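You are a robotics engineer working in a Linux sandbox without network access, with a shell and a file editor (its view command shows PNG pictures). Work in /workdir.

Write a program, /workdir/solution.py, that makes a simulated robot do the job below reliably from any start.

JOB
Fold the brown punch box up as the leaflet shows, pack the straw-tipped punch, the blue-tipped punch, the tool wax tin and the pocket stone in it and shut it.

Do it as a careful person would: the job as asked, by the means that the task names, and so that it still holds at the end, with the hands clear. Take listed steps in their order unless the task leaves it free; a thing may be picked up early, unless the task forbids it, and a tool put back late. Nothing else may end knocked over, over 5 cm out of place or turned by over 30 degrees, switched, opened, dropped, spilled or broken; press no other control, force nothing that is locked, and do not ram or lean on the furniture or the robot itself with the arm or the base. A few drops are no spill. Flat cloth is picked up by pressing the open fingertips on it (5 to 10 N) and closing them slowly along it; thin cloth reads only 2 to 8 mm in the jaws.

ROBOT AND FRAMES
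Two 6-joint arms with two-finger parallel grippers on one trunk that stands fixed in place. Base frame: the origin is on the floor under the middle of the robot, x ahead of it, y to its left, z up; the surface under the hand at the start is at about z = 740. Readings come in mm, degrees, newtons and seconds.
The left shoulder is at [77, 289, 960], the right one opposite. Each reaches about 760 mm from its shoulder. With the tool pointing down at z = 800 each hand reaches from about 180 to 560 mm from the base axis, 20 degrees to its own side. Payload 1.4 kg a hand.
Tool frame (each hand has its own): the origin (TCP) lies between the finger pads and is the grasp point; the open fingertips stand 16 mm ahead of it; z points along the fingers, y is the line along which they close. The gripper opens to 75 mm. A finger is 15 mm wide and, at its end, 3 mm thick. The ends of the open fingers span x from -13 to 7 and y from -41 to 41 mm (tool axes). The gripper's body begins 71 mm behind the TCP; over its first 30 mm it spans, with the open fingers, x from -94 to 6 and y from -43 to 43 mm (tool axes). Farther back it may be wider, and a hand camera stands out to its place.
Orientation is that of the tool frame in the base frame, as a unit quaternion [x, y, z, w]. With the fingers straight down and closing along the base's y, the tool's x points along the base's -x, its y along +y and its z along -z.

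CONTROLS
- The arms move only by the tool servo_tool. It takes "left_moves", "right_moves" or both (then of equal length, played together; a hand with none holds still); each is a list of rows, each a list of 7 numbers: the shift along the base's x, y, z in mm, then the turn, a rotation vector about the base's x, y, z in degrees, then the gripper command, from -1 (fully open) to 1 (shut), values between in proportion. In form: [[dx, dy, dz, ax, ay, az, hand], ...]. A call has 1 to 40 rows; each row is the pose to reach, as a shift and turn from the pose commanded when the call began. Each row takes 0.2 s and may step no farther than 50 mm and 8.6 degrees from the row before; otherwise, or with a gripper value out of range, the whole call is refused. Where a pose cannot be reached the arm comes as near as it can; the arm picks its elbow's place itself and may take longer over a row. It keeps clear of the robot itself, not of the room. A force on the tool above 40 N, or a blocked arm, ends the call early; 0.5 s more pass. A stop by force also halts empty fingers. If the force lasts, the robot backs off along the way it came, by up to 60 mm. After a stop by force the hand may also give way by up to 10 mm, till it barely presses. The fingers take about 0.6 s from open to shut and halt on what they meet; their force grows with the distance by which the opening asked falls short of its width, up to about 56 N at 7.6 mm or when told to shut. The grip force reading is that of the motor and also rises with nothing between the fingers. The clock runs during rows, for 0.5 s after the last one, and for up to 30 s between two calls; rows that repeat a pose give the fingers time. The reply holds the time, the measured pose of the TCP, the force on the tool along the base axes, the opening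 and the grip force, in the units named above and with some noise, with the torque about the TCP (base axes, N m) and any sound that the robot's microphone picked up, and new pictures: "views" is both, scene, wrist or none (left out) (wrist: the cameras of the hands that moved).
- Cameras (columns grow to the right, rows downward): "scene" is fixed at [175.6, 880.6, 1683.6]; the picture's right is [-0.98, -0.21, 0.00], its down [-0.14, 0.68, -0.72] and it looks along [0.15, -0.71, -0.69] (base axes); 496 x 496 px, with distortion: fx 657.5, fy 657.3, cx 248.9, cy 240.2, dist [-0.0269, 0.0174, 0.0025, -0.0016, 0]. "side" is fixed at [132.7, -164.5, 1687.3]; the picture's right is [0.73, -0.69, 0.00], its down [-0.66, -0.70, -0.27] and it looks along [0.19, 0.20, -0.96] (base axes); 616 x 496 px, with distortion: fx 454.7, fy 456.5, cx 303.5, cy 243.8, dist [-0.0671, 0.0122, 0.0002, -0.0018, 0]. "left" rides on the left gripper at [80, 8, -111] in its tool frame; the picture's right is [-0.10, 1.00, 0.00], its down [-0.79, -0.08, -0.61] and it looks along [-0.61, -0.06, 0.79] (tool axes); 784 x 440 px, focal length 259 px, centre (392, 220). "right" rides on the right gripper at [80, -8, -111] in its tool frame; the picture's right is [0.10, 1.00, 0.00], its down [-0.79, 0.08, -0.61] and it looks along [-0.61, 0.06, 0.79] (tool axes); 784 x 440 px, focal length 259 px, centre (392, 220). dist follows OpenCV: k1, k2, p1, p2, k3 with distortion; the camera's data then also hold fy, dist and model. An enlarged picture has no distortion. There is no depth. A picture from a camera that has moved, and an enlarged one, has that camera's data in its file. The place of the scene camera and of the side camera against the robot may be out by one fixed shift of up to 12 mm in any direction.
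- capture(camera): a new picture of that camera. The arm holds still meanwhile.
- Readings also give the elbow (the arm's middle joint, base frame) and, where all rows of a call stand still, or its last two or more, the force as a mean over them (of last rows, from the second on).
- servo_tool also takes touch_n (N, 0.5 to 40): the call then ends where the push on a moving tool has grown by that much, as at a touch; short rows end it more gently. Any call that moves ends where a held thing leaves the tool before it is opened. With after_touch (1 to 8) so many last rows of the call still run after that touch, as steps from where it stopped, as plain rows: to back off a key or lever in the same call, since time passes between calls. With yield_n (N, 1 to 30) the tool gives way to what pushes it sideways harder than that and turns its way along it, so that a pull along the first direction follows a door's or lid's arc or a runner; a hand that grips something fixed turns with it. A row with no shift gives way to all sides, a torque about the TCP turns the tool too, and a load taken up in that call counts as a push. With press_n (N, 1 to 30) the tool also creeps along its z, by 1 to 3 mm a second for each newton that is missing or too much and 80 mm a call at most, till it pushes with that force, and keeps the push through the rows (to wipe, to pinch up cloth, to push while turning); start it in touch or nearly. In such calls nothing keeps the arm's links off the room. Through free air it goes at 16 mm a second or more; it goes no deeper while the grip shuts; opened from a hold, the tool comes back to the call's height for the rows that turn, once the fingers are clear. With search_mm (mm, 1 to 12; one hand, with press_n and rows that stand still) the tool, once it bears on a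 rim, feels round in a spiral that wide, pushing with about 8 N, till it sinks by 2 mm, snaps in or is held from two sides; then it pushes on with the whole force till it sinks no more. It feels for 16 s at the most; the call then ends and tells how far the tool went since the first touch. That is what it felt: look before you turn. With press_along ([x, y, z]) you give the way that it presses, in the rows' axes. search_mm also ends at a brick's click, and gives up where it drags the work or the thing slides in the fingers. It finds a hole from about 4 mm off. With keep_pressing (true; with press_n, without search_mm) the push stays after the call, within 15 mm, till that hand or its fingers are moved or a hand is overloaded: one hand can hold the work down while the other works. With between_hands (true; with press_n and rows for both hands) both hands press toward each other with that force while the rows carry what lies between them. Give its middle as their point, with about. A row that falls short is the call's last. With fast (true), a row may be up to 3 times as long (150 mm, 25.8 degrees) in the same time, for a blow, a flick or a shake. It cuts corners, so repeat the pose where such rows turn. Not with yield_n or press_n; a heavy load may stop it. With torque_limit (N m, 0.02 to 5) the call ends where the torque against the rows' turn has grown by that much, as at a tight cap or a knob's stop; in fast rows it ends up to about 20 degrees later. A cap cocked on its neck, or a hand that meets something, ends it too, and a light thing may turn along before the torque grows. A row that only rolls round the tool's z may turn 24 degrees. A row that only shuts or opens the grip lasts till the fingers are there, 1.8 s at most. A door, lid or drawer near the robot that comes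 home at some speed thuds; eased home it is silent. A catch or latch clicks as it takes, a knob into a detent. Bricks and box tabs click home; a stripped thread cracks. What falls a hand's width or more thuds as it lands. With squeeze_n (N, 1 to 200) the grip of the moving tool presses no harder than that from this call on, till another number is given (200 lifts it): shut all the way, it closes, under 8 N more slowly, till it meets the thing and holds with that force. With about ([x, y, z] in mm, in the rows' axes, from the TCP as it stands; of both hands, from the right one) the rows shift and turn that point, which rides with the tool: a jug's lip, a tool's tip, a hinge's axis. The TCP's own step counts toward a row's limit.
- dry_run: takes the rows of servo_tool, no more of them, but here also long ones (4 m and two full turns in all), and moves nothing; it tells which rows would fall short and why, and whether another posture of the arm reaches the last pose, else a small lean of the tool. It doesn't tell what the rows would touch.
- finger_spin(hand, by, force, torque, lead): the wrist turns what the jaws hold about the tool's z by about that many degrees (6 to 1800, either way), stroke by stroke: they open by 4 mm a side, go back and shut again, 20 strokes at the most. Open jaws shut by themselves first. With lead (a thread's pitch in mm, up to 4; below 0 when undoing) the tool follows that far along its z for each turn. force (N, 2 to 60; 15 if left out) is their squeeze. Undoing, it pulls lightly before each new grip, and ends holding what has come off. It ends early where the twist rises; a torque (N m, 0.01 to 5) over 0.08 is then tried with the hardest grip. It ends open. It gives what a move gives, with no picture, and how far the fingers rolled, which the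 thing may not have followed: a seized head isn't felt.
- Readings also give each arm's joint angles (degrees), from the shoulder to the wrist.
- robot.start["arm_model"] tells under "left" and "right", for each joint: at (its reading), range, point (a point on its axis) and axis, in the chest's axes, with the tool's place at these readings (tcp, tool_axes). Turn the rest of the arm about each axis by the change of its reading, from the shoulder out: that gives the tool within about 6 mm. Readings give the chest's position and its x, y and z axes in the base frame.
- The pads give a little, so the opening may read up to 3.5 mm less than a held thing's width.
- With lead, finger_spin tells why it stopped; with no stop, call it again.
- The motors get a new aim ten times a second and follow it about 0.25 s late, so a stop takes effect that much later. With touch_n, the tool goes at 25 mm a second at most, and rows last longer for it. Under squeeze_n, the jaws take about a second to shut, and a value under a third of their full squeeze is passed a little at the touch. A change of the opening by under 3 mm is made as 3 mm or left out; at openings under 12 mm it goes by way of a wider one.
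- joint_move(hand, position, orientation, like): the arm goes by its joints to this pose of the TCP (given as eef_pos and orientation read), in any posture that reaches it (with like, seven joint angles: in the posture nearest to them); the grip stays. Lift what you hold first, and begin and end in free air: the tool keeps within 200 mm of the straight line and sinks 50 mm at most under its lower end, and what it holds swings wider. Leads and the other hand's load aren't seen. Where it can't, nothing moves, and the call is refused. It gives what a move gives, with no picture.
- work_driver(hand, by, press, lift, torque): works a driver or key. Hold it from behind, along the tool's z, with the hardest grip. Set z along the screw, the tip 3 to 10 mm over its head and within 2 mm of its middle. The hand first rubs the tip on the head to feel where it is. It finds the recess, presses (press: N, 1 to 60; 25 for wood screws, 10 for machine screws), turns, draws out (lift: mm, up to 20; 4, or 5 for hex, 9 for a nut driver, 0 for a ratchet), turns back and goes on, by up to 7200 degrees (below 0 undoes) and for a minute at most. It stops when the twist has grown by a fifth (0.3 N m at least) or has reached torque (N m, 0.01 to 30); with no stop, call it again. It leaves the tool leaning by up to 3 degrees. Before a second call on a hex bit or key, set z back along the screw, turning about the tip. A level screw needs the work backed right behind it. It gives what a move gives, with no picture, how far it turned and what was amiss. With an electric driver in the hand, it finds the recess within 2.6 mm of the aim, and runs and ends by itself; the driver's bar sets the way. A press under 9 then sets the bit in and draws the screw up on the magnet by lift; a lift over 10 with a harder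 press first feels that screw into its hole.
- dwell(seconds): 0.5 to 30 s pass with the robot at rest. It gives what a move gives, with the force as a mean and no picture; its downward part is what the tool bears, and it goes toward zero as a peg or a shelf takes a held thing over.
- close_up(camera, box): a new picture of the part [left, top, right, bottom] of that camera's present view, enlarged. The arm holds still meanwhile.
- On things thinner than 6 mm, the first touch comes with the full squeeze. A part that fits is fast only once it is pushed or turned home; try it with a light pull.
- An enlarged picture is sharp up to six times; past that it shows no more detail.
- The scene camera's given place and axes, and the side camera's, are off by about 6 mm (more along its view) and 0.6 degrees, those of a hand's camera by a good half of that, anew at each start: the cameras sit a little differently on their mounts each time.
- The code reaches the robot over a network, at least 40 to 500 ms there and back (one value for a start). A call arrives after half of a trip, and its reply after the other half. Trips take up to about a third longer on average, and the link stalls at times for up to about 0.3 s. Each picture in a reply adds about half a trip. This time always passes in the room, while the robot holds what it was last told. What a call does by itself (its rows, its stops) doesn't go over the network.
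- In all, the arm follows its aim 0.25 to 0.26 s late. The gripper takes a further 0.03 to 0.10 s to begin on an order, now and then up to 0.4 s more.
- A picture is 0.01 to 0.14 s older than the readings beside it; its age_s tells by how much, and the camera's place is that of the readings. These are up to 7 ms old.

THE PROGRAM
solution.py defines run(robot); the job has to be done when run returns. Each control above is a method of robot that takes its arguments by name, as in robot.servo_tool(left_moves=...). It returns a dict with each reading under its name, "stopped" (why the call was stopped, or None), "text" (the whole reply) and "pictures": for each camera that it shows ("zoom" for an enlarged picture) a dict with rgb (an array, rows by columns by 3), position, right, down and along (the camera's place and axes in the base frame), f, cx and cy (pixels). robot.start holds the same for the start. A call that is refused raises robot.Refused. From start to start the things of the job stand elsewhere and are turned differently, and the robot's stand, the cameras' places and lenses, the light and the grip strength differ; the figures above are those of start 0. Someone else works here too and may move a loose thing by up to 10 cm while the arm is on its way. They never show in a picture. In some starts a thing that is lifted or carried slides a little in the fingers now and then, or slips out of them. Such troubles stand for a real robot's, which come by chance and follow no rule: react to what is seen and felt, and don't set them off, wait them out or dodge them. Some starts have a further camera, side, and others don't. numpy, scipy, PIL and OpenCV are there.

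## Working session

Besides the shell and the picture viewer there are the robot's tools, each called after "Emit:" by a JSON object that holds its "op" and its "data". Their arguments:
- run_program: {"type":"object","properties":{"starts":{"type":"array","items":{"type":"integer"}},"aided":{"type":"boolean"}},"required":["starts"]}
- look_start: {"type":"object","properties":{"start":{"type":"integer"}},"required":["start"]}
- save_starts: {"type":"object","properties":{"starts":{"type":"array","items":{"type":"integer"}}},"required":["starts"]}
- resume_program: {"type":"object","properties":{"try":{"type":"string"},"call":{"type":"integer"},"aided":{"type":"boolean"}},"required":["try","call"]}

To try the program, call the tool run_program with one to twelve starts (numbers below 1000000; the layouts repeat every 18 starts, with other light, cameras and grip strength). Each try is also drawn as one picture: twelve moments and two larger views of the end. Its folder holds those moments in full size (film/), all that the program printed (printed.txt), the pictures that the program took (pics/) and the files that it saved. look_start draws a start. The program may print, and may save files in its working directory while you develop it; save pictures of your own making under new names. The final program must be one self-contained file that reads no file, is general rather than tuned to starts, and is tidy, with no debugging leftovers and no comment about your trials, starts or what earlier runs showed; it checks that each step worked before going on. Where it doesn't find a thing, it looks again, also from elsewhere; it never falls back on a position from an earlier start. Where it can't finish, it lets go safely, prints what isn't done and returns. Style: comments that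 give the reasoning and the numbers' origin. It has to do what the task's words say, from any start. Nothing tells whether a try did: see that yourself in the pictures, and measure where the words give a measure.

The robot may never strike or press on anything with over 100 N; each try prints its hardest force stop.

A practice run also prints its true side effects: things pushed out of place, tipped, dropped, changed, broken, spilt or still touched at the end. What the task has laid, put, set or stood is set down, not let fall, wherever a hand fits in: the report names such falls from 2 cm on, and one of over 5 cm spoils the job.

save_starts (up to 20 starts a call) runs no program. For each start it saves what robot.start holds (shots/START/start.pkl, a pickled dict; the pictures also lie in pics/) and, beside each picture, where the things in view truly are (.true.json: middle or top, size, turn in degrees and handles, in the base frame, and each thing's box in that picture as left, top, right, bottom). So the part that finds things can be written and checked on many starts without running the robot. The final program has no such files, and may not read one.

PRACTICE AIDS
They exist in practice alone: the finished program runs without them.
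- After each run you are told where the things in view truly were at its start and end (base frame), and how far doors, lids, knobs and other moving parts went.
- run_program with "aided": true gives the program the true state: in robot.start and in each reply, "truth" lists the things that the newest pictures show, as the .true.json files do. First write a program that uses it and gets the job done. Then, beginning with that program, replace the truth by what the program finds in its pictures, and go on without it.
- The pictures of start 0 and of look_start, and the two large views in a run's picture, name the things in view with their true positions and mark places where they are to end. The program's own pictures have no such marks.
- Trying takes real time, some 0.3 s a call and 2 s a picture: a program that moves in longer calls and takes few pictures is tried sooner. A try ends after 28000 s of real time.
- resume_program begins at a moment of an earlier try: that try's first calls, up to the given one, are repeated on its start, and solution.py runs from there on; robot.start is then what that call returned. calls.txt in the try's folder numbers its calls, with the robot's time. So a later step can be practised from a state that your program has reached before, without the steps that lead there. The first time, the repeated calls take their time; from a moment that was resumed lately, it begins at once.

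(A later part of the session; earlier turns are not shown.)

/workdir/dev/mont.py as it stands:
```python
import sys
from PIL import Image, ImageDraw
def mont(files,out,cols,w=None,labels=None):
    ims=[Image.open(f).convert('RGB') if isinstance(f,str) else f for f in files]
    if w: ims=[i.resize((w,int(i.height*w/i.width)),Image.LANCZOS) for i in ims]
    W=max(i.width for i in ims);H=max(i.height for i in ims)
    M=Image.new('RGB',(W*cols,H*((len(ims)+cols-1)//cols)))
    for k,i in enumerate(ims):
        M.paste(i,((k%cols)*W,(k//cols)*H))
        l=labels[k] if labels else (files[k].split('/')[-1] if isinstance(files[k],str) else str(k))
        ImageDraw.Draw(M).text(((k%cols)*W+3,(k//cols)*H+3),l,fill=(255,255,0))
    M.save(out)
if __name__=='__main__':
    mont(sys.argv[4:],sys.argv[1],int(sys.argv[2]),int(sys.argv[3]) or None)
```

```bash
cd /workdir; cat src/i_fold.py
```

```text
from h_carry import *
# ----------------------------------------------------------------------------------------------
# Folding. A crease is elastic for 15 degrees, and past that keeps about 0.6 of its bend, so a
# panel that is to stand square by itself is bent to about 160 degrees.
# ----------------------------------------------------------------------------------------------
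class Folder(Carrier):
    def angle(self, name):
        return self.box.angles[name]

    def pry(self, hand, name):
        """A flat panel leaves no gap for a finger. One fingertip pushes 12 N against its cut edge
        and lifts it by friction past the elastic range, which leaves it some 6 mm off the table."""
        arm, holder, length, push, lift = self.arms[hand], self.arms[OTHER[hand]], 44.5, 12, 5.5
        crease, out = self.box.crease(name)
        self.over(hand, at_height(crease + out * (length + 12), 30), facing(out))
        self.glance(hand)
        crease, hold = at_height(self.box.crease(name)[0], 0), holder.aim.force
        self.rig.move({hand: [Aim(crease + out * (length + 10) + UP), Aim(crease + out * (length + 10), force=-2 * UP),
                              Aim(crease + out * (length + 3)), Aim(force=-2 * UP - push * out)],
                       holder.hand: [Aim(), Aim(), Aim(), Aim(force=hold + 0.6 * push * out)]}, pace=8)
        start = arm.tip

        def aim(angle, force):
            return Aim(crease + 3 * out + length * arc(out, angle), force=force * arc(out, angle + 90) - push * arc(out, angle))

        self.expect(name, 9, 0, 30)
        self.rig.go(hand, aim(0, 0), aim(4, 0.5 * lift), aim(10, 0.9 * lift), pace=2)
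        last = None
        for _ in range(14):
            reach, height = length - (start - arm.tip) @ out, arm.tip[2] - start[2] - 1
            angle = heading((reach, height))
            if angle > 26 or np.hypot(reach, height) < length - 15:
                break
            # The lift is trimmed so that the edge rises 3 degrees a step.
            lift += 0 if last is None else np.clip(0.22 * (3 - angle + last), -0.5, 0.6)
            last = angle
            self.rig.go(hand, aim(angle + 4, lift), pace=1.5)
        self.rig.call("dwell", seconds=2)
        self.rig.move({hand: [Aim(at_height(crease + out * (length + 20), arm.tip[2] + 3), force=ZERO)],
                       holder.hand: [Aim(force=hold)]}, pace=12)

    def scoop(self, hand, name, radius, lift):
        """With the fingertip under a panel's edge, raises the panel to 38 degrees."""
        crease, out = self.box.crease(name)
        self.rig.go(hand, *[Aim(at_height(crease, 0) + radius * arc(out, angle),
                                force=share * lift * arc(out, angle + 90) - inward * arc(out, angle))
                            for angle, inward, share in ((12, 2.5, 0.7), (25, 2, 1), (38, 1, 1))], pace=max(4, radius / 10))

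    def raise_side(self, side, attempt):
        """The box's left side is on the robot's left here, so the hand of that name works it."""
        name, hand, holder = side + " side", side, OTHER[side]
        arm, radius, top = self.arms[hand], 35, 159 + 3 * attempt
        self.pin(holder, 0, -12 * OWN_SIDE[side][1], OWN_SIDE[holder], 35, 18)
        if self.angle(name) < 5:
            self.pry(hand, name)
        crease, out = self.box.crease(name)

        def aim(angle, gap, force):
            lean = np.interp(angle, [40, 90, 150], [52, 35, 15])
            return Aim(crease + radius * arc(out, angle) + gap * arc(out, angle - 90), facing(out, lean),
                       force=force * arc(out, angle + 90))

        foot, first = at_height(crease, 2.5), max(55, self.angle(name))
        self.rig.travel({hand: Aim(foot + 66 * out + 22 * UP, facing(out, 52), 0)}, 30 if self.unsure else self.clearance)
        if self.angle(name) < 35:
            self.rig.go(hand, Aim(foot + 56 * out), Aim(foot + 36.5 * out, force=-1.5 * out), pace=6)
            self.scoop(hand, name, 36.5, 5)
            self.expect(name, 42, 0, 60)
            self.glance(hand)
            if self.angle(name) < 20:
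                raise Trouble("the finger did not get under the side")
        self.expect(name, 94, 10, 115)
        force = 4.5
        for angle in [*np.arange(first, top, 15), *[top] * 6]:
            gap = np.interp(angle, [100, 150], [4, 1.5])
            self.rig.go(hand, aim(angle, gap, force), pace=6)
            reached = wrap(heading(((arm.tip - crease) @ out, (arm.tip - crease)[2])) - 90) + 90 + np.degrees(gap / radius)
            if reached > top - 1.5:
                break
            force = np.clip(force + 0.3 * radius * np.radians(angle - reached), 2.7, 16)
        self.rig.call("dwell", seconds=3)
        self.rig.go(hand, *[aim(angle, 4, 0) for angle in np.arange(top - 5, 55, -12)], pace=10)
        self.rig.go(hand, Aim(at_height(crease + 50 * out, 90)))
        self.unpin(holder)

    def turn_tray(self, attempt):
        """The right hand takes the box by its right side and turns the lid to the left."""
        self.stand_by("left")
        out = self.box.crease("right side")[1]
        axes = attitude(self.box.yaw, 90 - self.angle("right side"), out)
        self.pinch("right", lambda: self.box.point("right side", 0, -100), axes, squeeze=25)
        self.slide("right", *[place for place in TRAY_ROUTE[1:-1] if place[2] > self.box.yaw + 5], FOR_FRONT)
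        self.let_go("right")

    def along_panel(self, hand, place, direction, middle=0):
        """The hand's yaw that lays the fingers' flat on an upright panel that points that way.
        Of the two that do, it is the one nearest the wrist's middle after turning by `middle`."""
        azimuth = self.arms[hand].azimuth(place)
        return azimuth + wrap(direction + middle - azimuth, 180) - middle, azimuth

    def push_ear(self, hand, name, top, force):
        """A fingertip on the ear's outside leads it round the corner."""
        out = self.box.crease(PANELS[name][0])[1]
        along = self.box.rear * PANELS[name][2][0]
        sense = np.sign(np.cross(along, -out)[2])
        # The hand starts leaning off the box; on the far side less outward, to stay within reach.
        toward = unit(along + out * (0.62 if out[0] > 0 else 1))

        def aim(angle, gap, push=0, up=0):
            corner = self.box.spot(PANELS[name][1][0], np.sign(PANELS[name][1][1]) * 76.5)
            yaw, azimuth = self.along_panel(hand, corner, heading(along), sense * 90)
            normal = arc(along, angle + 90, -out)
            tip = corner + 37 * arc(along, angle, -out) - gap * normal + (np.interp(angle, [30, 70], [14, 27]) + up) * UP
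            yaw = np.clip(yaw + sense * angle, azimuth - 98, azimuth + 98)
            return Aim(tip, attitude(yaw, np.interp(angle, [60, 110], [22, 3]), toward), 0, push * normal)

        first = self.angle(name) - 10
        self.rig.travel({hand: aim(first, 16, up=50)}, self.clearance)
        self.glance(hand)
        self.rig.go(hand, aim(first, 16), pace=15)
        self.expect(name, 0.58 * top, 0, 115)
        self.rig.go(hand, *[aim(angle, 4, force) for angle in np.linspace(first, top, 16)], pace=8)
        self.rig.call("dwell", seconds=2)
        self.rig.go(hand, *[aim(angle, 8) for angle in np.linspace(top, 70, 6)], aim(70, 8, up=60), pace=10)

    def fold_ears(self, end, attempt):
        """One hand folds the two ears of an end while the other holds the far end down."""
        hand, u, top, force = ("left", -80, 160, 2.0) if end == "back" else ("right", 80, 145, 1.6)
        self.pin(OTHER[hand], u, 0, OWN_SIDE[OTHER[hand]], 25, 14)
        for name in self.open_ears(end):
            self.push_ear(hand, name, top + 5 * attempt, force + 0.4 * attempt)
        self.unpin(OTHER[hand])

    def open_ears(self, end):
        """The front wall pushes its ears home as it rises; the back ones must leave room for the wings."""
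        return [name for name in (f"right {end} ear", f"left {end} ear") if self.angle(name) < (86 if end == "back" else 72)]

    def open_sides(self):
        return [name for name in ("left side", "right side") if self.angle(name) < 87]

    def square_sides(self, attempt):
        """Folding the ears eases the sides outward, which lifts the ears into the wall top's way."""
        self.pin("left", 10, 0, Y, 36, 16)
        for name in self.open_sides():
            crease, out = self.box.crease(name)
            along, place = -self.box.rear, crease - 20 * self.box.rear
            azimuth = self.arms["right"].azimuth(crease)
            axes = attitude(np.clip(heading(-along), azimuth - 98, azimuth + 98), 15, unit(along + out * (0.62 if out[0] > 0 else 1)))
            self.over("right", at_height(place + 32 * out, 30), axes)
            self.expect(name, 90, 70, 105)
            self.rig.go("right", Aim(at_height(place + 6 * out, 30)), Aim(force=-(3.3 + attempt) * out), pace=6, hold=3)
            self.rig.go("right", Aim(at_height(place + 25 * out, 30), force=ZERO), Aim(at_height(place + 25 * out, 80)), pace=15)
        self.unpin("left")

    def get_under_front(self):
        """The left hand tips the box up by its near side, so the right finger can slip under."""
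        rear, lean = self.box.rear, 52
        self.over("right", self.box.spot(-185, 0, 25), facing(-rear, lean))
        out = self.box.crease("left side")[1]
        axes = attitude(wrap(self.box.yaw, 360) - 180, 90 - self.angle("left side"), out)
        self.pinch("left", lambda: self.box.point("left side", -10, 100), axes, squeeze=40)
        grip, pivot, tilt = self.arms["left"].aim, self.box.spot(264, 0), turn(np.cross(UP, rear) * 4)
        self.rig.go("left", Aim(pivot + tilt @ (grip.tip - pivot), tilt @ grip.axes), pace=8, hold=2)
        self.rig.go("right", Aim(self.box.spot(-172, 0, 5)), Aim(self.box.spot(-146, 0, 5)), pace=8)
        self.rig.go("left", Aim(grip.tip + 3 * UP, grip.axes), pace=8)
        self.let_go("left")

    def roll_front(self, attempt):
        """Leaflet steps 4 and 5. One finger raises the front wall by the inner wall's outside and
        leads that over the top; the other finger comes down behind, and the jaws close the two."""
        hand, rig = "right", self.rig
        self.get_under_front()
        self.expect("front wall", 5, 0, 12)
        self.pin("left", 8, 0, Y, 35, 16)
        out = -self.box.rear
        self.scoop(hand, "front wall", 82, 2.6)
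        self.expect("front wall", 90, 0, 95)
        self.expect("wall top", 85, 0, 100)
        self.expect("inner wall", 94, 0, 105)

        def lead(wall, top, inner, lean, opening, force, gap=3, inward=0):
            box = self.box.bent({"front wall": wall, "wall top": top, "inner wall": inner})
            tip = box.point("inner wall", -145, 0, -gap) + arc(out, -lean) * (opening / 2 + 1.5 * (opening > 0))
            return Aim(tip, facing(out, lean), opening, force * box.inward("inner wall") - inward * out)

        rig.go(hand, lead(45, 6, 6, 48, 0, 2.6), lead(55, 6, 6, 42, 21, 2.6), lead(65, 6, 6, 38, 42, 2.6),
               lead(90, 6, 6, 35, 42, 3), pace=6)
        rig.go(hand, lead(90, 25, 12, 32, 42, 4), lead(90, 50, 12, 28, 42, 4, inward=1),
               lead(90, 78, 12, 22, 42, 4, gap=2, inward=2), pace=6, hold=3)
        for height, lean, opening, force in ((32, 12, 39, 7), (28, 4, 36, 9), (24, 0, 36, 9)):
            tip = self.box.spot(-65.5, 0, height) - arc(out, -lean) * opening / 2
            rig.go(hand, Aim(tip, facing(out, lean), opening, -force * UP - 3 * out), pace=4, hold=3)
        self.unpin("left")
        rig.go(hand, Aim(self.arms[hand].tip, force=-UP))
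        self.held.add(hand)
        rig.jaws(hand, 0, rows=6)
        # Pressed down while the jaws ease and close again, the tabs find their slots.
        rig.go(hand, Aim(force=-14 * UP), hold=3)
        for opening in (10, 13, 9, 13, 17, 30):
            rig.jaws(hand, opening, rows=3)
        self.let_go(hand, 30)
        self.press_home(0)

    def press_home(self, attempt):
        """A firm push on the wall top clicks the tabs into the base."""
        for v in (0, 40, -40):
            if self.rig.clicks >= 2:
                break
            self.over("right", self.box.spot(-58, v, 72), facing(-self.box.rear))
            self.rig.go("right", Aim(self.box.spot(-58, v, 50)), Aim(force=-(20 + 3 * attempt) * UP), pace=8, hold=3)
            self.rig.go("right", Aim(force=ZERO), Aim(self.box.spot(-58, v, 72)), pace=15)

    def hold_front(self):
        self.pinch("right", lambda: self.box.spot(-60.6, 0, 20), attitude(self.box.yaw - 90), 34)

    def raise_back(self, attempt):
        """The right hand tips the box so that the left finger can slip under the lid. The finger
        then walks in toward the back wall as both rise."""
        rig = self.rig
        self.hold_front()
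        self.slide("right", FOR_BACK)
        rig.go("right", Aim(force=-12 * UP))
        rear, grip = self.box.rear, self.arms["right"].aim
        self.over("left", self.box.spot(290, 0, 35), facing(rear, 55))
        self.glance("left")

        def aim(wall, lid, u, force, gap=3.5, lean=55):
            box, name = self.box.bent({"back wall": wall, "lid": lid}), "lid" if u > 109 else "back wall"
            return Aim(box.point(name, u, 0, -gap), facing(rear, lean), 0, force * box.inward(name))

        self.expect("back wall", 42, 0, 70)
        self.expect("lid", 7, 0, 30)
        pivot, tilt = self.box.spot(-65, 0), turn(np.cross(rear, UP) * 11)
        rig.go("right", Aim(force=ZERO), Aim(pivot + tilt @ (grip.tip - pivot) + 12 * UP, tilt @ grip.axes), pace=10, hold=3)
        rig.go("left", Aim(self.box.spot(279, 0, 8)), Aim(self.box.spot(242, 0, 8)), aim(10, 2, 243, 0), pace=10)
        rig.go("right", Aim(grip.tip, grip.axes), Aim(force=-12 * UP), pace=10)
        rig.go("left", aim(25, 6, 240, 0.8), aim(40, 12, 235, 1), aim(55, 22, 220, 1.3), aim(70, 22, 180, 2),
               aim(80, 20, 140, 3), aim(88, 16, 112, 5), aim(90, 16, 100, 7.5), pace=11, hold=4)
        rig.go("left", aim(90, 16, 100, 0, 20, 60), aim(90, 0, 105, 0, 130, 62), pace=12)
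        rig.go("left", Aim(self.arms["left"].aim.tip + 30 * rear + 150 * UP, facing(rear, 30)))
        self.let_go("right")

    def fold_wing(self, side, attempt):
        """The left hand takes the wing from the lid's end and rolls it over its crease."""
        name, sign, top = side + " wing", OWN_SIDE[side][1], 168 + 3 * attempt
        self.hold_front()
        self.slide("right", FOR_WING[side])
        self.rig.go("right", Aim(force=-12 * UP))

        def aim(angle, back=0):
            # The fingers slant 18 degrees off the crease, which keeps the gripper clear of the lid.
            box = self.box.bent({name: angle})
            R = box.frame(name)[0]
            along, outward = R[:, 0], R[:, 1] * sign
            x, z = arc(-outward, 18, along), -arc(along, 18, outward)
            return Aim(box.point(name, 192, sign * 99) - back * z, np.c_[x, np.cross(z, x), z])

        first = self.angle(name)
        self.pinch("left", lambda: aim(first).tip, aim(first).axes, 40, 200)
        self.expect(name, 86, 0, 110)
        self.rig.go("left", *map(aim, np.linspace(first, top, 19)), pace=8, hold=4)
        self.rig.go("left", *map(aim, np.linspace(top, 92, 7)), pace=8, hold=2)
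        self.let_go("left", 22)
        self.let_go("right")

    def fold_flap(self, attempt):
        """The right hand takes the flap from above and turns it over toward the box."""
        self.move_box(FOR_FLAP)
        rear, slope = self.box.rear, self.angle("back wall") + self.angle("lid")

        def aim(angle):
            return Aim(self.box.crease("flap")[0] + 13 * arc(rear, angle), facing(rear, 90 - angle))

        self.pinch("right", lambda: self.box.point("flap", 241, 0) + 6 * rear, facing(rear, -3), 50, 30)
        self.expect("back wall", 35, 20, 60)
        self.expect("flap", 56, 0, 90)
        top = slope + 108 + 8 * attempt
        self.rig.go("right", *map(aim, np.linspace(93, top, 9)), pace=8, hold=4)
        self.rig.go("right", *map(aim, np.linspace(top, slope + 60, 5)), pace=8)
        self.let_go("right", 30)

    def move_box(self, place):
        def shift(attempt):
            self.stand_by("left")
            self.hold_front()
            self.slide("right", place)
            self.let_go("right")

        self.persist("moving the box", shift, lambda: self.is_at(place))

    def fold(self):
        self.persist("placing the flat box", self.drag, lambda: self.is_at(FOR_SIDES, 9), tries=10)
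        for side in ("right", "left"):
            self.persist(f"raising the {side} side", partial(self.raise_side, side), lambda: self.angle(side + " side") > 85, 6)
        self.persist("turning the box", self.turn_tray, lambda: self.is_at(FOR_FRONT, 15))
        for end in ("back", "front"):
            self.persist(f"folding the {end} ears", partial(self.fold_ears, end), lambda: not self.open_ears(end))
        self.persist("squaring the sides", self.square_sides, lambda: not self.open_sides())
        self.persist("locking the front wall", self.roll_front, lambda: self.rig.clicks >= 2)
        self.persist("raising the back wall", self.raise_back, lambda: self.angle("back wall") > 30)
        for side in HANDS:
            self.persist(f"folding the {side} wing", partial(self.fold_wing, side), lambda: self.angle(side + " wing") > 78)
        self.persist("folding the flap", self.fold_flap, lambda: self.angle("flap") > 45)
```

```bash
cd /workdir; cat src/c_view.py src/j_job.py
```

```text
from b_box import *
# ----------------------------------------------------------------------------------------------
# Seeing. Colours are log ratios, which do not depend on brightness. In every camera the card is
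# about 0.055 redder (log R/G) than the table, and grey things are about 0.3 less warm (log R/B).
# ----------------------------------------------------------------------------------------------
CARD_HUE = 0.055


def log_colours(rgb, blur):
    logs = np.log(cv2.GaussianBlur(rgb.astype(np.float32), (0, 0), blur) + 4)
    return logs[..., 0] - logs[..., 1], logs[..., 0] - logs[..., 2], logs.mean(2)


def disc(radius):
    return cv2.getStructuringElement(cv2.MORPH_ELLIPSE, (2 * radius + 1,) * 2)


def lookup(image, px, outside=0.0):
    """The image's values at pixel positions of any shape (..., 2)."""
    flat = (px.reshape(-1, 2) - 0.5).astype(np.float32)
    padded = np.resize(flat, (len(flat) // 1000 + 1, 1000, 2))
    values = cv2.remap(image, padded, None, cv2.INTER_LINEAR, borderValue=outside)
    return values.ravel()[:len(flat)].reshape(px.shape[:-1])


class View:
    """A picture with its camera's place and its colour maps, which count from the table's colour."""

    def __init__(self, picture, table=None):
        self.rgb = picture["rgb"]
        self.place = picture["position"] - TABLE_TOP
        self.axes = np.array([picture[k] for k in ("right", "down", "along")]).T
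        self.focal = np.array([picture["f"], picture.get("fy", picture["f"])])
        self.middle = np.array([picture["cx"], picture["cy"]])
        self.distortion = picture.get("dist")
        colours = log_colours(self.rgb, 1.3)
        self.table = self.table_colour(colours) if table is None else table
        self.red, self.warm = colours[0] - self.table[0], colours[1] - self.table[1]
        self.light = log_colours(self.rgb, 0.6)[2]
        self.shade = colours[2] - np.percentile(colours[2], 85)
        # Card in deep shadow turns redder, so what is dark without being red is not card.
        foreign = (self.warm < -0.17) | (self.red > 0.38) | ((self.shade < -1) & (self.red < CARD_HUE))
        foreign = cv2.morphologyEx(foreign.astype(np.uint8), cv2.MORPH_OPEN, disc(2))
        self.clear = 1 - cv2.dilate(foreign, disc(2)).astype(np.float32)

    def table_colour(self, colours):
        """Most of the work area is table or card, both bright and warm; the table is the less red."""
        area = np.array([(x, y, 0.0) for x in range(270, 600, 6) for y in range(-360, 300, 6)])
        red, warm, light = (lookup(c, self.project(area), np.nan) for c in colours)
        bright = light > np.nanpercentile(light, 80) - 0.5
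        wood = bright & (warm > np.percentile(warm[bright], 70) - 0.17)
        return np.percentile(red[wood], 30), np.percentile(warm[wood], 30)

    def project(self, points):
        local = (points - self.place) @ self.axes
        depth = np.maximum(local[..., 2], 1.0)
        x, y = local[..., 0] / depth, local[..., 1] / depth
        if self.distortion is not None:
            k1, k2, p1, p2, _ = self.distortion
            r2 = np.minimum(x * x + y * y, 1.0)
            gain = 1 + k1 * r2 + k2 * r2 * r2
            x, y = (x * gain + 2 * p1 * x * y + p2 * (r2 + 2 * x * x),
                    y * gain + 2 * p2 * x * y + p1 * (r2 + 2 * y * y))
        return np.stack([x, y], -1) * self.focal + self.middle

    def nudge(self, change, pivot):
        """Moves the camera: three shifts, then three turns about `pivot`."""
        R = turn(change[3:])
        self.place = pivot + R @ (self.place - pivot) + change[:3]
        self.axes = R @ self.axes


def card_hits(frames, eye, points):
    """For each panel and point: how far beyond the point the line of sight meets the panel
    (below 0 where the panel hides the point), and NaN where it misses it."""
    R, t = frames
    start = np.einsum("kji,kj->ki", R, eye - t)[:, None]
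    ray = (points - eye) @ R
    reach = -start[..., 2] / np.where(abs(ray[..., 2]) < 1e-6, 1e-6, ray[..., 2])
    on_card = panel_under(start[..., :2] + reach[..., None] * ray[..., :2]) == np.arange(len(R))[:, None]
    return np.where(on_card & (reach > 0), (reach - 1) * np.linalg.norm(points - eye, axis=1), np.nan)


class Edges:
    """The edges of a box as a view should show them. Two things mark an edge: the step of hue
    where card ends against the table, and the dark band of flutes where a cut faces the camera."""

    def __init__(self, view, box, panels):
        self.view = view
        frames = box.frames()
        chosen = np.isin(EDGE_PANEL, [NAMES.index(name) for name in panels])
        panel = EDGE_PANEL[chosen]
        R = frames[0][panel]
        place = np.einsum("nij,nj->ni", R, EDGE_PLACE[chosen]) + frames[1][panel]
        out = np.einsum("nij,nj->ni", R, EDGE_OUT[chosen])
        along = np.cross(R[:, :, 2], out)
        to_eye = unit(view.place - place)
        across = unit(np.cross(along, to_eye))
        across *= np.where((across * out).sum(1) < 0, -1, 1)[:, None]
        px = view.project(place)
        sideways = view.project(place + across) - px
        tangent = unit(view.project(place + along) - px)
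        normal = tangent[:, ::-1] * [-1, 1]
        scale = (sideways * normal).sum(1)
        normal, scale = normal * np.sign(scale)[:, None], abs(scale)
        width = np.where(EDGE_CUT[chosen], abs((R[:, :, 2] * across).sum(1)), 1) * CARD * scale
        hits = card_hits(frames, view.place, place)
        hits[panel, np.arange(len(panel))] = np.nan
        seen = ~(hits < -3).any(0) & (abs((along * to_eye).sum(1)) < 0.95)
        seen &= ((px > 3) & (px < np.array(view.light.shape[::-1]) - 3)).all(1)
        beyond = place + across * ((width / 2 + 3.5) / np.maximum(scale, 1e-3))[:, None]
        rim = np.isnan(card_hits(frames, view.place, beyond)).all(0)
        rim &= abs((out * across).sum(1)) > 0.15
        band = EDGE_CUT[chosen] & ((out * to_eye).sum(1) > 0) & (width > 1.0)
        keep = seen & (rim | band)
        self.panel, self.place, self.across = panel[keep], place[keep], across[keep]
        self.px, self.tangent, self.normal = px[keep], tangent[keep], normal[keep]
        self.width, self.rim, self.band = width[keep], rim[keep], band[keep]

    def evidence(self, offsets):
        """For each edge point and each offset across the edge (px): the strength of the edge
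        there (1 is a clear one), and whether the picture is free of other things there."""
        def read(image, across, lengths=(-3, -1.5, 0, 1.5, 3)):
            px = self.px[:, None] + (offsets + across[:, None])[..., None] * self.normal[:, None]
            return np.mean([lookup(image, px + s * self.tangent[:, None]) for s in lengths], 0)

        view, half = self.view, self.width / 2
        free = np.minimum(read(view.clear, half + 2.5, (0,)), read(view.clear, -half - 2.5, (0,))) > 0.5
        hue = (read(view.red, half - 2) - read(view.red, half + 2)) / (0.8 * CARD_HUE)
        inside = (read(view.light, half * 0.4) + read(view.light, -half * 0.4)) / 2
        sides = read(view.light, half + 1.2), read(view.light, -half - 1.2)
        dark = (0.7 * np.minimum(*sides) + 0.3 * np.maximum(*sides) - inside) / 0.2
        strength = np.where(self.band[:, None], dark + 0.3 * np.clip(hue, -1, 1) * self.rim[:, None], hue)
        return strength * free, free

    def support(self):
        """For each edge point: 1 where the picture bears it out, -1 where not, 0 where hidden."""
        strength, free = self.evidence(np.arange(-1.5, 1.6, 0.75))
        return np.clip(2.5 * strength.max(1) - 1.4, -1, 1) * free[:, 2]


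def search_box(view, box, panels, reach, spacing, yaws):
    """The best place within `reach` on a grid: card hue just inside the outline, table outside."""
    edges = Edges(view, box, panels)
    if not any(box.angles.values()):
        rim = EDGE_CUT & (panel_under((EDGE_PLACE + 8 * EDGE_OUT)[:, :2]) < 0)
        place, across = EDGE_PLACE[rim], EDGE_OUT[rim]
    else:
        R = turn(UP * box.yaw)
        place, across = (edges.place[edges.rim] - box.centre) @ R, edges.across[edges.rim] @ R
    every = max(1, len(place) // 110)
    pairs = place[::every] + np.array([-1, 1])[:, None, None] * across[::every] * max(3, spacing * 0.8)
    hue = np.where(view.clear > 0.5, np.clip(view.red / CARD_HUE, 0, 1), np.nan).astype(np.float32)
    steps = np.arange(-reach, reach + 0.1, spacing)
    centres = box.centre + np.array([(x, y, 0) for x in steps for y in steps])
    best = (-np.inf, box)
    for yaw in box.yaw + np.asarray(yaws):
        px = view.project(centres[:, None, None] + pairs @ turn(UP * yaw).T)
        values = lookup(hue, px, np.nan)
        scores = np.nan_to_num(values[:, 0] - values[:, 1] - 0.2).sum(1)
        if scores.max() > best[0]:
            best = (scores.max(), Box(centres[scores.argmax()], wrap(yaw), box.angles))
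    return best[1]


def edge_misses(view, box, panels, radius, pivot):
    """How far (px) each edge in the picture lies from the model's, how far that can be trusted,
    and how it changes with the camera's place (6), the box's (3) and each crease's angle."""
    edges = Edges(view, box, panels)
    offsets = np.arange(-radius, radius + 0.1, 0.5)
    strength, _ = edges.evidence(offsets)
    ranked = np.tanh(strength / 1.5) * (1 - 0.25 * (offsets / radius) ** 2)
    peak, rows = ranked.argmax(1), np.arange(len(strength))
    inner = np.clip(peak, 1, len(offsets) - 2)
    a, b, c = (strength[rows, inner + i] for i in (-1, 0, 1))
    miss = offsets[inner] + 0.5 * np.clip(0.5 * (a - c) / np.minimum(a - 2 * b + c, -1e-6), -1, 1)
    trust = np.clip(2 * b - 0.8, 0, 1) * (peak == inner) * np.where(edges.band, 1, 0.6)
    pull = np.stack([((view.project(edges.place + e * 0.1) - edges.px) * edges.normal).sum(1) * 10
                     for e in np.eye(3)], 1)

    def twist(about):
        return np.radians(np.cross(edges.place - about, pull))

    columns = [-pull, -twist(pivot), pull[:, :2], twist(box.centre)[:, 2:]]
    for k, name in enumerate(NAMES[1:], 1):
        crease, into = box.crease(name)
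        axis = np.cross(into, box.inward(PANELS[name][0]))
        columns.append((twist(crease) @ axis * CARRIES[edges.panel, k])[:, None])
    return miss, trust, np.hstack(columns)


def fit_box(views, box, camera_play, box_play, angle_play, panels=NAMES, radii=(9, 6, 4, 3, 2, 2)):
    """Draws the model's edges onto the pictures', by moving the cameras, the box and the creases,
    each held back by its play (one standard deviation; mm and degrees). Returns the box and the
    information that the edges give about the cameras' places and then the box's numbers."""
    shared = 6 * len(views)
    plays = np.r_[np.tile(np.repeat(camera_play, 3), len(views)), box_play[0], box_play,
                  [angle_play.get(name, 0) for name in NAMES[1:]]]
    prior = np.diag(1 / np.maximum(plays, 1e-3) ** 2)
    total, pivot = np.zeros(len(plays)), box.centre
    for radius in radii:
        miss, trust, slopes = zip(*(edge_misses(view, box, panels, radius, pivot) for view in views))
        miss, trust = np.concatenate(miss), np.concatenate(trust)
        J = np.hstack([block_diag(*(s[:, :6] for s in slopes)), np.vstack(slopes)[:, 6:]])
        step = np.zeros(len(plays))
        for scale in np.geomspace(radius, max(0.8, radius / 4), 6):
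            # Neighbouring points share their errors, hence the low weight for each.
            weight = trust / (1 + ((miss - J @ step) / scale) ** 2) ** 2 / (1.5 * scale ** 2)
            information = J.T @ (J * weight[:, None])
            step = np.linalg.solve(information + prior, J.T @ (weight * miss) - prior @ total)
        total += step
        for view, change in zip(views, step[:shared].reshape(-1, 6)):
            view.nudge(change, pivot)
        x, y, yaw, *bends = step[shared:]
        angles = {name: box.angles[name] + bend for name, bend in zip(NAMES[1:], bends) if name in angle_play}
        box = Box(box.centre + vec(x, y), wrap(box.yaw + yaw), {**box.angles, **angles})
    return box, information


def agreement(views, box, panels=NAMES):
    """How many edge points the pictures bear out, and their share of those in sight."""
    support = np.concatenate([Edges(view, box, panels).support() for view in views])
    return (support > 0).sum(), (support > 0).sum() / max(1, (support != 0).sum())


def scan_crease(views, box, name, low, high):
    """The box with this crease at the angle between `low` and `high` that the pictures bear out best."""
    panels = [other for other in NAMES if name in lineage(other)]
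    trials = [box.bent({name: angle}) for angle in np.arange(low, high + 1, 2.5)]
    return max(trials, key=lambda trial: sum(np.maximum(Edges(view, trial, panels).support(), -0.3).sum() for view in views))


def locate_box(views, box, scans, reach=0):
    """Measures the box, starting from its last known state. `scans` gives the range of each crease
    that has just been worked. With `reach` it is first searched for that far around."""
    steady = [name for name in NAMES if not set(lineage(name)) & set(scans)]
    give = {name: 3 for name in NAMES[1:] if box.angles[name]}
    if reach:
        guesses = [search_box(view, box, steady, reach, 6, np.arange(-45, 46, 5)) for view in views]
        guesses = [fit_box(views, guess, (0, 0), (10, 4), {}, steady, (9, 6, 4))[0] for guess in guesses]
        box = max(guesses, key=lambda guess: agreement(views, guess, steady)[0])
    box = fit_box(views, box, (0.7, 0.15), (8, 3), give, steady, (9, 6, 4, 3))[0]
    for name, (low, high) in scans.items():
        box = scan_crease(views, box, name, low, high)
    return fit_box(views, box, (0.7, 0.15), (3, 1), {**give, **dict.fromkeys(scans, 3)}, radii=(4, 3, 2, 2))[0]


from i_fold import *
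# ----------------------------------------------------------------------------------------------
# Packing and shutting.
# ----------------------------------------------------------------------------------------------
class Job(Folder):
    def in_box(self, thing):
        u, v, _ = ((thing.footprint() - self.box.centre) @ turn(UP * self.box.yaw)).T
        return -62 < u.min() and u.max() < 68 and abs(v).max() < 80

    def pack_thing(self, thing, attempt):
        self.find(thing)
        u, v, _ = (thing.centre - self.box.centre) @ turn(UP * self.box.yaw)
        hand = "left" if v > 0 else "right"
        self.stand_by(OTHER[hand])

        def route(place):
            # Round the raised lid, then up just high enough to cross the 48 mm wall.
            round_lid = [Aim(self.box.spot(60, np.sign(v) * 210, 30))] * int(u > 60)
            outside = at_height(round_lid[0].tip if round_lid else thing.centre, 0) - self.box.spot(0, 0)
            outside = self.box.spot(0, 0) + unit(outside) * min(165, np.linalg.norm(outside))
            return round_lid + [Aim(at_height(outside, 40)), Aim(at_height(outside, 64))]

        self.carry(thing, hand, [(self.box.spot(*thing.berth, CARD), self.box.yaw + 90)], route)
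        score, centre, yaw = spot_thing(self.rig.view(hand), thing, CARD)
        if score > 0.3:
            thing.centre, thing.yaw = centre, yaw
            thing.packed = self.in_box(thing)

    def pack(self):
        for thing in self.things:
            self.move_box(FOR_PACKING)
            self.persist(f"packing the {thing.name}", partial(self.pack_thing, thing), lambda: thing.packed, 6)

    def shut_lid(self, attempt):
        """The left finger brings the lid over; the right one bends the flap back until its edge
        clears the front wall, and the lid goes down with flap and wings inside."""
        self.move_box(FOR_FRONT)
        rig, box, rear = self.rig, self.box, self.box.rear

        def on_lid(wall, lid, u, lean, force, forward=0, gap=3.5):
            bent = box.bent({"back wall": wall, "lid": lid})
            return Aim(bent.point("lid", u, 0, -gap), facing(rear, lean), 0, force * bent.inward("lid") - forward * rear)

        def on_flap(lid, flap, force, gap=3.5):
            bent = box.bent({"back wall": 90, "lid": lid, "flap": flap})
            return Aim(bent.point("flap", 257, 0, -gap), facing(-rear, np.interp(flap, [56, 104], [40, 55])), 0,
                       force * bent.inward("flap"))

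        wall, lid, flap = (self.angle(name) for name in ("back wall", "lid", "flap"))
        self.over("right", box.spot(-72, 0, 12), facing(-rear, 55))
        self.over("left", on_lid(wall, lid, 235, 62, 0, gap=75).tip + 30 * rear, facing(rear, 62))
        rig.go("left", on_lid(wall, lid, 215, 62, 0, gap=25), pace=15)
        self.expect("back wall", 88, 20, 95)
        self.expect("lid", 90, 0, 100)
        self.expect("flap", 85, 30, 100)
        rig.go("left", on_lid(wall, lid, 215, 62, 0), on_lid(60, 13, 205, 58, 1.2), on_lid(80, 25, 190, 52, 1.8),
               on_lid(88, 40, 180, 48, 2.5), on_lid(90, 52, 175, 42, 3), on_lid(90, 62, 175, 38, 3.3), pace=8, hold=3)
        ready = on_flap(59, flap, 0, gap=20)
        rig.go("right", Aim(box.spot(-110, 0, 60)), Aim(ready.tip - 30 * rear, ready.axes), ready, pace=15)
        rig.settle("right")
        rig.go("right", on_flap(59, flap, 1), pace=5)
        for flap, lid, push, press in ((70, 61, 3, 3), (85, 62, 4, 3), (100, 63, 5, 3), (115, 64, 5.5, 3),
                                       (116, 70, 5.5, 3.5), (112, 77, 5.5, 4), (105, 80, 5, 5)):
            # The left finger takes up the right one's push, which would open the back wall.
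            tuck = on_flap(lid, flap, push)
            rig.move({"right": [tuck], "left": [on_lid(90, lid, 175, 38, press, max(0, tuck.force @ rear - 2))]}, pace=5)
        rig.move({"right": [Aim(box.spot(-54, 0, 49), force=2 * rear)], "left": [on_lid(90, 85, 175, 38, 7, 1)]}, pace=5, hold=2)
        tip = self.arms["right"].tip
        rig.move({"right": [Aim(tip - 3 * rear, force=ZERO), Aim(tip - 30 * rear + 12 * UP)],
                  "left": [on_lid(90, 80, 175, 38, 6, 2)]}, pace=6, hold=2)
        rig.go("left", on_lid(90, 90, 175, 35, 5, 2), pace=5, hold=3)
        rig.go("left", Aim(force=ZERO), Aim(self.arms["left"].aim.tip + 60 * UP + 30 * rear), pace=8)

    def is_shut(self):
        return self.angle("back wall") > 80 and self.angle("back wall") + self.angle("lid") > 175

    def do(self):
        self.survey(self.calibrate())
        self.clear_bench()
        self.look()
        self.fold()
        self.pack()
        self.persist("shutting the lid", self.shut_lid, self.is_shut)


def run(robot):
    job = Job(robot)
    try:
        job.do()
        print("The box is folded, packed and shut.")
    except (Unfinished, Trouble) as failure:
        job.free_hands()
        print(f"Not done: {failure}.")
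```

```bash
cd /workdir; cat src/h_carry.py; cat dev/pr.sh dev/last.sh; ls runs | tail -5; ls dev
```

```text
from g_bench import *
# ----------------------------------------------------------------------------------------------
# Carrying the things, and dragging the flat blank.
# ----------------------------------------------------------------------------------------------
# Corners of the hand camera, the gripper's rail and its motor, in the tool frame.
HAND_CORNERS = np.array([(x, y, z) for x, width, z in ((100, 25, -105), (100, 25, -135), (6, 43, -71), (-99, 43, -56),
                                                       (-75, 30, -170), (-15, 30, -170)) for y in (-width, width)])
CHEST_FRONT = 182          # the robot's chest overhangs the table up to x = 170
GRIP_HEIGHT = 3            # fingertips over the surface when they hold a thing
TABLE_GRID = np.dstack([*np.mgrid[150:720:5, -520:460:5], np.zeros((114, 196))])
# Where the hands come down flat beside the box (x from, to; y from, to): at both sides, and at
# the front and the lid.
HAND_LANES = [(305, 445, -280, 280), (360, 497, -370, 315)]


def cells(points):
    return np.round((points[..., :2] - TABLE_GRID[0, 0, :2]) / 5).astype(np.int32)


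def covered(outlines, margin):
    """The cells of the table grid within `margin` of these outlines."""
    mask = np.zeros(TABLE_GRID.shape[:2], np.uint8)
    for outline in outlines:
        cv2.fillPoly(mask, [cells(outline)[:, ::-1].copy()], 1)
    return cv2.dilate(mask, disc(round(margin / 5))) > 0


def touches(mask, points):
    row, column = np.moveaxis(np.clip(cells(points), 0, np.array(mask.shape) - 1), -1, 0)
    return mask[row, column].any(-1)


class Carrier(Bench):
    def find(self, thing):
        for views in self.outlooks():
            fixed = [self.rig.view(name) for name in self.rig.table_colours if name not in HANDS] if thing.lost else []
            score, centre, yaw = max((spot_thing(view, thing) for view in views + fixed), key=lambda found: found[0])
            thing.lost = score < 0.55
            if not thing.lost:
                thing.centre, thing.yaw = centre, yaw
                return
        raise Unfinished(f"the {thing.name} cannot be found")

    def survey(self, views):
        """Places the things, and notes where several pictures show bare table."""
        for thing in self.things:
            score, thing.centre, thing.yaw = max((spot_thing(view, thing) for view in views), key=lambda found: found[0])
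            if score < 0.7:
                self.find(thing)
        wood = [lookup(colour_map(view, "wood"), view.project(TABLE_GRID), np.nan) for view in views]
        self.bare_table = np.nansum(wood, 0) > np.maximum(1.5, 0.3 * np.isfinite(wood).sum(0))

    def drag_route(self):
        """Places of the blank on its way to FOR_SIDES, at most 45 degrees apart. A lid that points
        at the robot is swung round by the left, where it has to go later anyway."""
        start = np.r_[self.box.centre[:2], wrap(self.box.yaw - 75) + 75]
        stops = [start] + [stop for stop in ((400, -50, 110), (355, -50, 50)) if stop[2] < start[2] - 10] + [FOR_SIDES]
        legs = [np.linspace(a, b, int(abs(b[2] - a[2]) / 45.1) + 2)[1:] for a, b in zip(stops, stops[1:])]
        return np.vstack([start, *legs])

    def in_use(self):
        """The cells that the box or a low hand will pass over."""
        route = np.vstack([self.drag_route(), TRAY_ROUTE])
        outlines = [outline for a, b in zip(route, route[1:]) for place in np.linspace(a, b, 6)
                    for outline in Box().placed(*place).outlines()]
        outlines += [Box().placed(*place).outlines()[0] for place in (FOR_BACK, *FOR_WING.values(), FOR_FLAP, FOR_PACKING)]
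        lanes = [np.array([(x0, y0), (x0, y1), (x1, y1), (x1, y0)]) for x0, x1, y0, y1 in HAND_LANES]
        return covered(outlines, 15) | covered(lanes, 0)

    def parking_places(self, thing, hand):
        """Free places (centre, yaw) out of the way, near by and within easy reach."""
        others = covered([other.footprint() for other in self.things if other is not thing], 25)
        edge = cv2.dilate((~(self.bare_table | covered([t.footprint() for t in self.things], 20))).astype(np.uint8), disc(2))
        taken, places = self.in_use() | others | (edge > 0), []
        for yaw in (0,) if thing.round else (0, 90):
            centres = TABLE_GRID[(TABLE_GRID[..., 0] > 270) & (TABLE_GRID @ OWN_SIDE[hand] > 100) & ~taken]
            centres = centres[~touches(taken, centres[:, None] + thing.outline() @ turn(UP * yaw).T)]
            if len(centres):
                stretch = np.linalg.norm((centres - self.arms[hand].real.points[0])[:, :2], axis=1)
                cost = np.linalg.norm(centres - thing.centre, axis=1) + 3 * np.maximum(0, abs(stretch - 375) - 95)
                places.append((cost.min(), centres[cost.argmin()], None if thing.round else yaw))
        return [place[1:] for place in sorted(places, key=lambda place: place[0])]

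    def strain(self, hand, tip, axes):
        """By how many degrees the arm has to lean the hand off `axes` to get there; infinite where
        it cannot, or where the hand would meet the chest."""
        arm = self.arms[hand]
        seed = arm.rough_posture(tip, heading(axes[:, 1]) - 90)
        q = arm.posture(tip, axes, seed) if abs(seed[5]) < 108 else None
        if q is None:
            return np.inf
        tcp, R = arm.real.at(q)[:2]
        corners = tcp + HAND_CORNERS @ R.T
        if corners[:, 0].min() < CHEST_FRONT or corners[:, 2].min() < 22:
            return np.inf
        return np.linalg.norm(turn_of(R @ axes.T))

    def choose_grasp(self, thing, hand, places):
        """The hand's axes at the thing and at the place to put it, and that place. The hand may
        pitch about its closing line; leaning any other way sets one finger down before the other."""
        others = covered([other.footprint() for other in self.things if other is not thing and not other.packed], 0)
        best, tip = (np.inf,), at_height(thing.centre, GRIP_HEIGHT)
        for yaw in range(0, 360, 30) if thing.round else (thing.yaw, thing.yaw + 180):
            fingers = tip + np.array([(x, y * (thing.width / 2 + 14), 0) for x in (-8, 15) for y in (-1, 1)]) @ turn(UP * yaw).T
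            for lean, toward in [(pitch, bearing(yaw)) for pitch in (0, -12, 12, -24, 24, -35)] + [(15, X), (28, X)]:
                axes = attitude(yaw, lean, toward)
                cost = 0.3 * abs(lean) + 2 * np.degrees(abs(axes[2, 1])) + 30 * touches(others, fingers)
                cost += 2 * self.strain(hand, tip, axes) if cost < best[0] else np.inf
                for rank, (centre, lie) in enumerate(places):
                    for end_yaw in (yaw,) if lie is None else (lie, lie + 180):
                        end = turn(UP * (end_yaw - yaw)) @ axes
                        if cost < best[0]:
                            total = cost + 3 * rank + 0.03 * abs(wrap(end_yaw - yaw)) + self.strain(hand, centre + GRIP_HEIGHT * UP, end)
                            best = min(best, (total, axes, end, centre), key=lambda option: option[0])
        if best[0] == np.inf:
            raise Trouble(f"the {hand} hand has no way to take the {thing.name}")
        return best[1:]

    def pick(self, thing, hand, places):
        """Lifts the thing, and returns the hand's axes for putting it down, and where."""
        for _ in range(4):
            axes, end, place = self.choose_grasp(thing, hand, places)
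            self.over(hand, at_height(thing.centre, 70), axes, FULL_OPENING)
            score, centre, yaw = spot_thing(self.rig.view(hand), thing)
            if score < 0.55:
                raise Trouble(f"the {thing.name} is not where it was")
            shift, swing = np.linalg.norm(centre - thing.centre), wrap(yaw - thing.yaw, 180)
            thing.centre, thing.yaw = centre, yaw
            if shift < 15 and abs(swing) < 10:
                break
        self.rig.go(hand, Aim(at_height(centre, 35), turn(UP * swing) @ axes, thing.width + 24), pace=20)
        self.rig.settle(hand)
        self.rig.go(hand, Aim(at_height(centre, GRIP_HEIGHT)), pace=12)
        self.held.add(hand)
        if abs(self.rig.jaws(hand, 0, 30, rows=6) - thing.width + 1.5) > 5:
            raise Trouble(f"the fingers did not close on the {thing.name}")
        return end, place

    def carry(self, thing, hand, places, route=lambda place: []):
        """Things are carried as low as what they cross allows, so one that slips hardly falls."""
        arm = self.arms[hand]
        axes, place = self.pick(thing, hand, places)
        lift, way = at_height(thing.centre, 30), route(place)
        height = way[-1].tip[2] if way else 30
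        self.rig.go(hand, Aim(lift), pace=15)
        turning = way[-2].tip if way else at_height(place, height)
        start = way[-3].tip if len(way) > 2 else lift
        halfway = attitude(arm.azimuth((start + turning) / 2))
        wide = np.linalg.norm(turn_of(axes @ arm.aim.axes.T)) > 110
        self.rig.go(hand, *way[:-2], *[Aim((start + turning) / 2, halfway)] * int(wide), Aim(turning, axes), *way[-1:],
                    Aim(at_height(place, height)), pace=25)
        self.rig.settle(hand)
        self.rig.go(hand, Aim(place + 12 * UP), pace=15)
        self.rig.go(hand, Aim(place + (GRIP_HEIGHT - 1) * UP), pace=6, hold=2)
        self.let_go(hand, thing.width + 9)

    def clear_bench(self):
        """Sets aside whatever lies where the box or a hand has to go."""
        def in_the_way():
            used = self.in_use()
            return [thing for thing in self.things if touches(used, thing.footprint())]

        for _ in range(4 * len(self.things)):
            if not in_the_way():
                return
            # The farthest first, since it may lie where a nearer one is to go.
            thing = max(in_the_way(), key=lambda t: t.centre[0])
            hand = "left" if thing.centre[1] > 0 else "right"
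            try:
                self.stand_by(OTHER[hand])
                self.carry(thing, hand, self.parking_places(thing, hand))
                score, centre, yaw = spot_thing(self.rig.view(hand), thing)
                if score < 0.55:
                    raise Trouble(f"the {thing.name} is not where it was put")
                thing.centre, thing.yaw = centre, yaw
            except Trouble as trouble:
                print(f"clearing the bench: {trouble}; trying again")
                self.free_hands()
                self.find(thing)
        raise Unfinished("clearing the bench")

    def drag(self, attempt):
        """Two fingertips press on the flat blank and slide it: they grip it better than the table does."""
        x, y, yaw = self.drag_route()[1]
        swing = wrap(yaw - self.box.yaw)
        # The tips stand across the robot's front halfway through the turn, as near to it as the card allows.
        along = np.clip((400 - self.box.centre[0]) * self.box.rear[0], -25, 35)
        spots = {hand: along * X + 85 * turn(-UP * (self.box.yaw + swing / 2)) @ OWN_SIDE[hand] for hand in HANDS}
        self.rig.travel({hand: Aim(self.box.spot(*spots[hand][:2], 45), facing(OWN_SIDE[hand], 25), 0) for hand in HANDS},
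                        self.clearance)
        self.glance("right")
        self.rig.move({hand: [Aim(self.box.spot(*spots[hand][:2], z)) for z in (12, 2)] + [Aim(force=-6 * UP)]
                       for hand in HANDS}, pace=10)
        start = np.r_[self.box.centre[:2], yaw - swing]
        self.box = self.box.placed(x, y, yaw)
        self.rig.move({hand: [Aim(Box().placed(*place).spot(*spots[hand][:2], 2)) for place in np.linspace(start, (x, y, yaw), 5)[1:]]
                       for hand in HANDS}, pace=10, hold=2)
        self.rig.move({hand: [Aim(arm.tip, force=-4 * UP), Aim(force=ZERO), Aim(arm.tip + 30 * UP)]
                       for hand, arm in self.arms.items()}, pace=10)


#!/bin/bash
d=$(ls -d /workdir/runs/* | sort | tail -1); sed -e 's/ box \[/ [/; s/ tilt 0//' $d/printed.txt | cut -c1-${2:-200} | head -${1:-60}
#!/bin/bash
# usage: last.sh cols width pattern...  -> montage of the newest run's pictures
d=$(ls -d /workdir/runs/* | sort | tail -1); c=$1; w=$2; shift 2; f=""
for p in "$@"; do f="$f $(ls $d/pics/$p.png)"; done
python3 /workdir/dev/mont.py /workdir/dev/m1.png $c $w $f
058_start13
059_start12
059_start13
059_start5
060_start13
__pycache__
blank.png
c1.py
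c2.py
f1.py
flat.py
geom.py
k1.py
k2.py
k3.py
k4.py
kin.py
last.sh
lib0.py
lib1.py
lib2.py
m1.png
m2.png
mont.py
pr.sh
r1.py
r2.py
r3.py
r4.py
reach.py
st2.py
st3.py
st4.py
state
state2
summ.py
t1.py
t10.py
t11.py
t12.py
t2.py
t3.py
t4.py
t4b.py
t5.py
t6.py
t7.py
t8.py
t9.py
top.py
util.py
wrap.py
```

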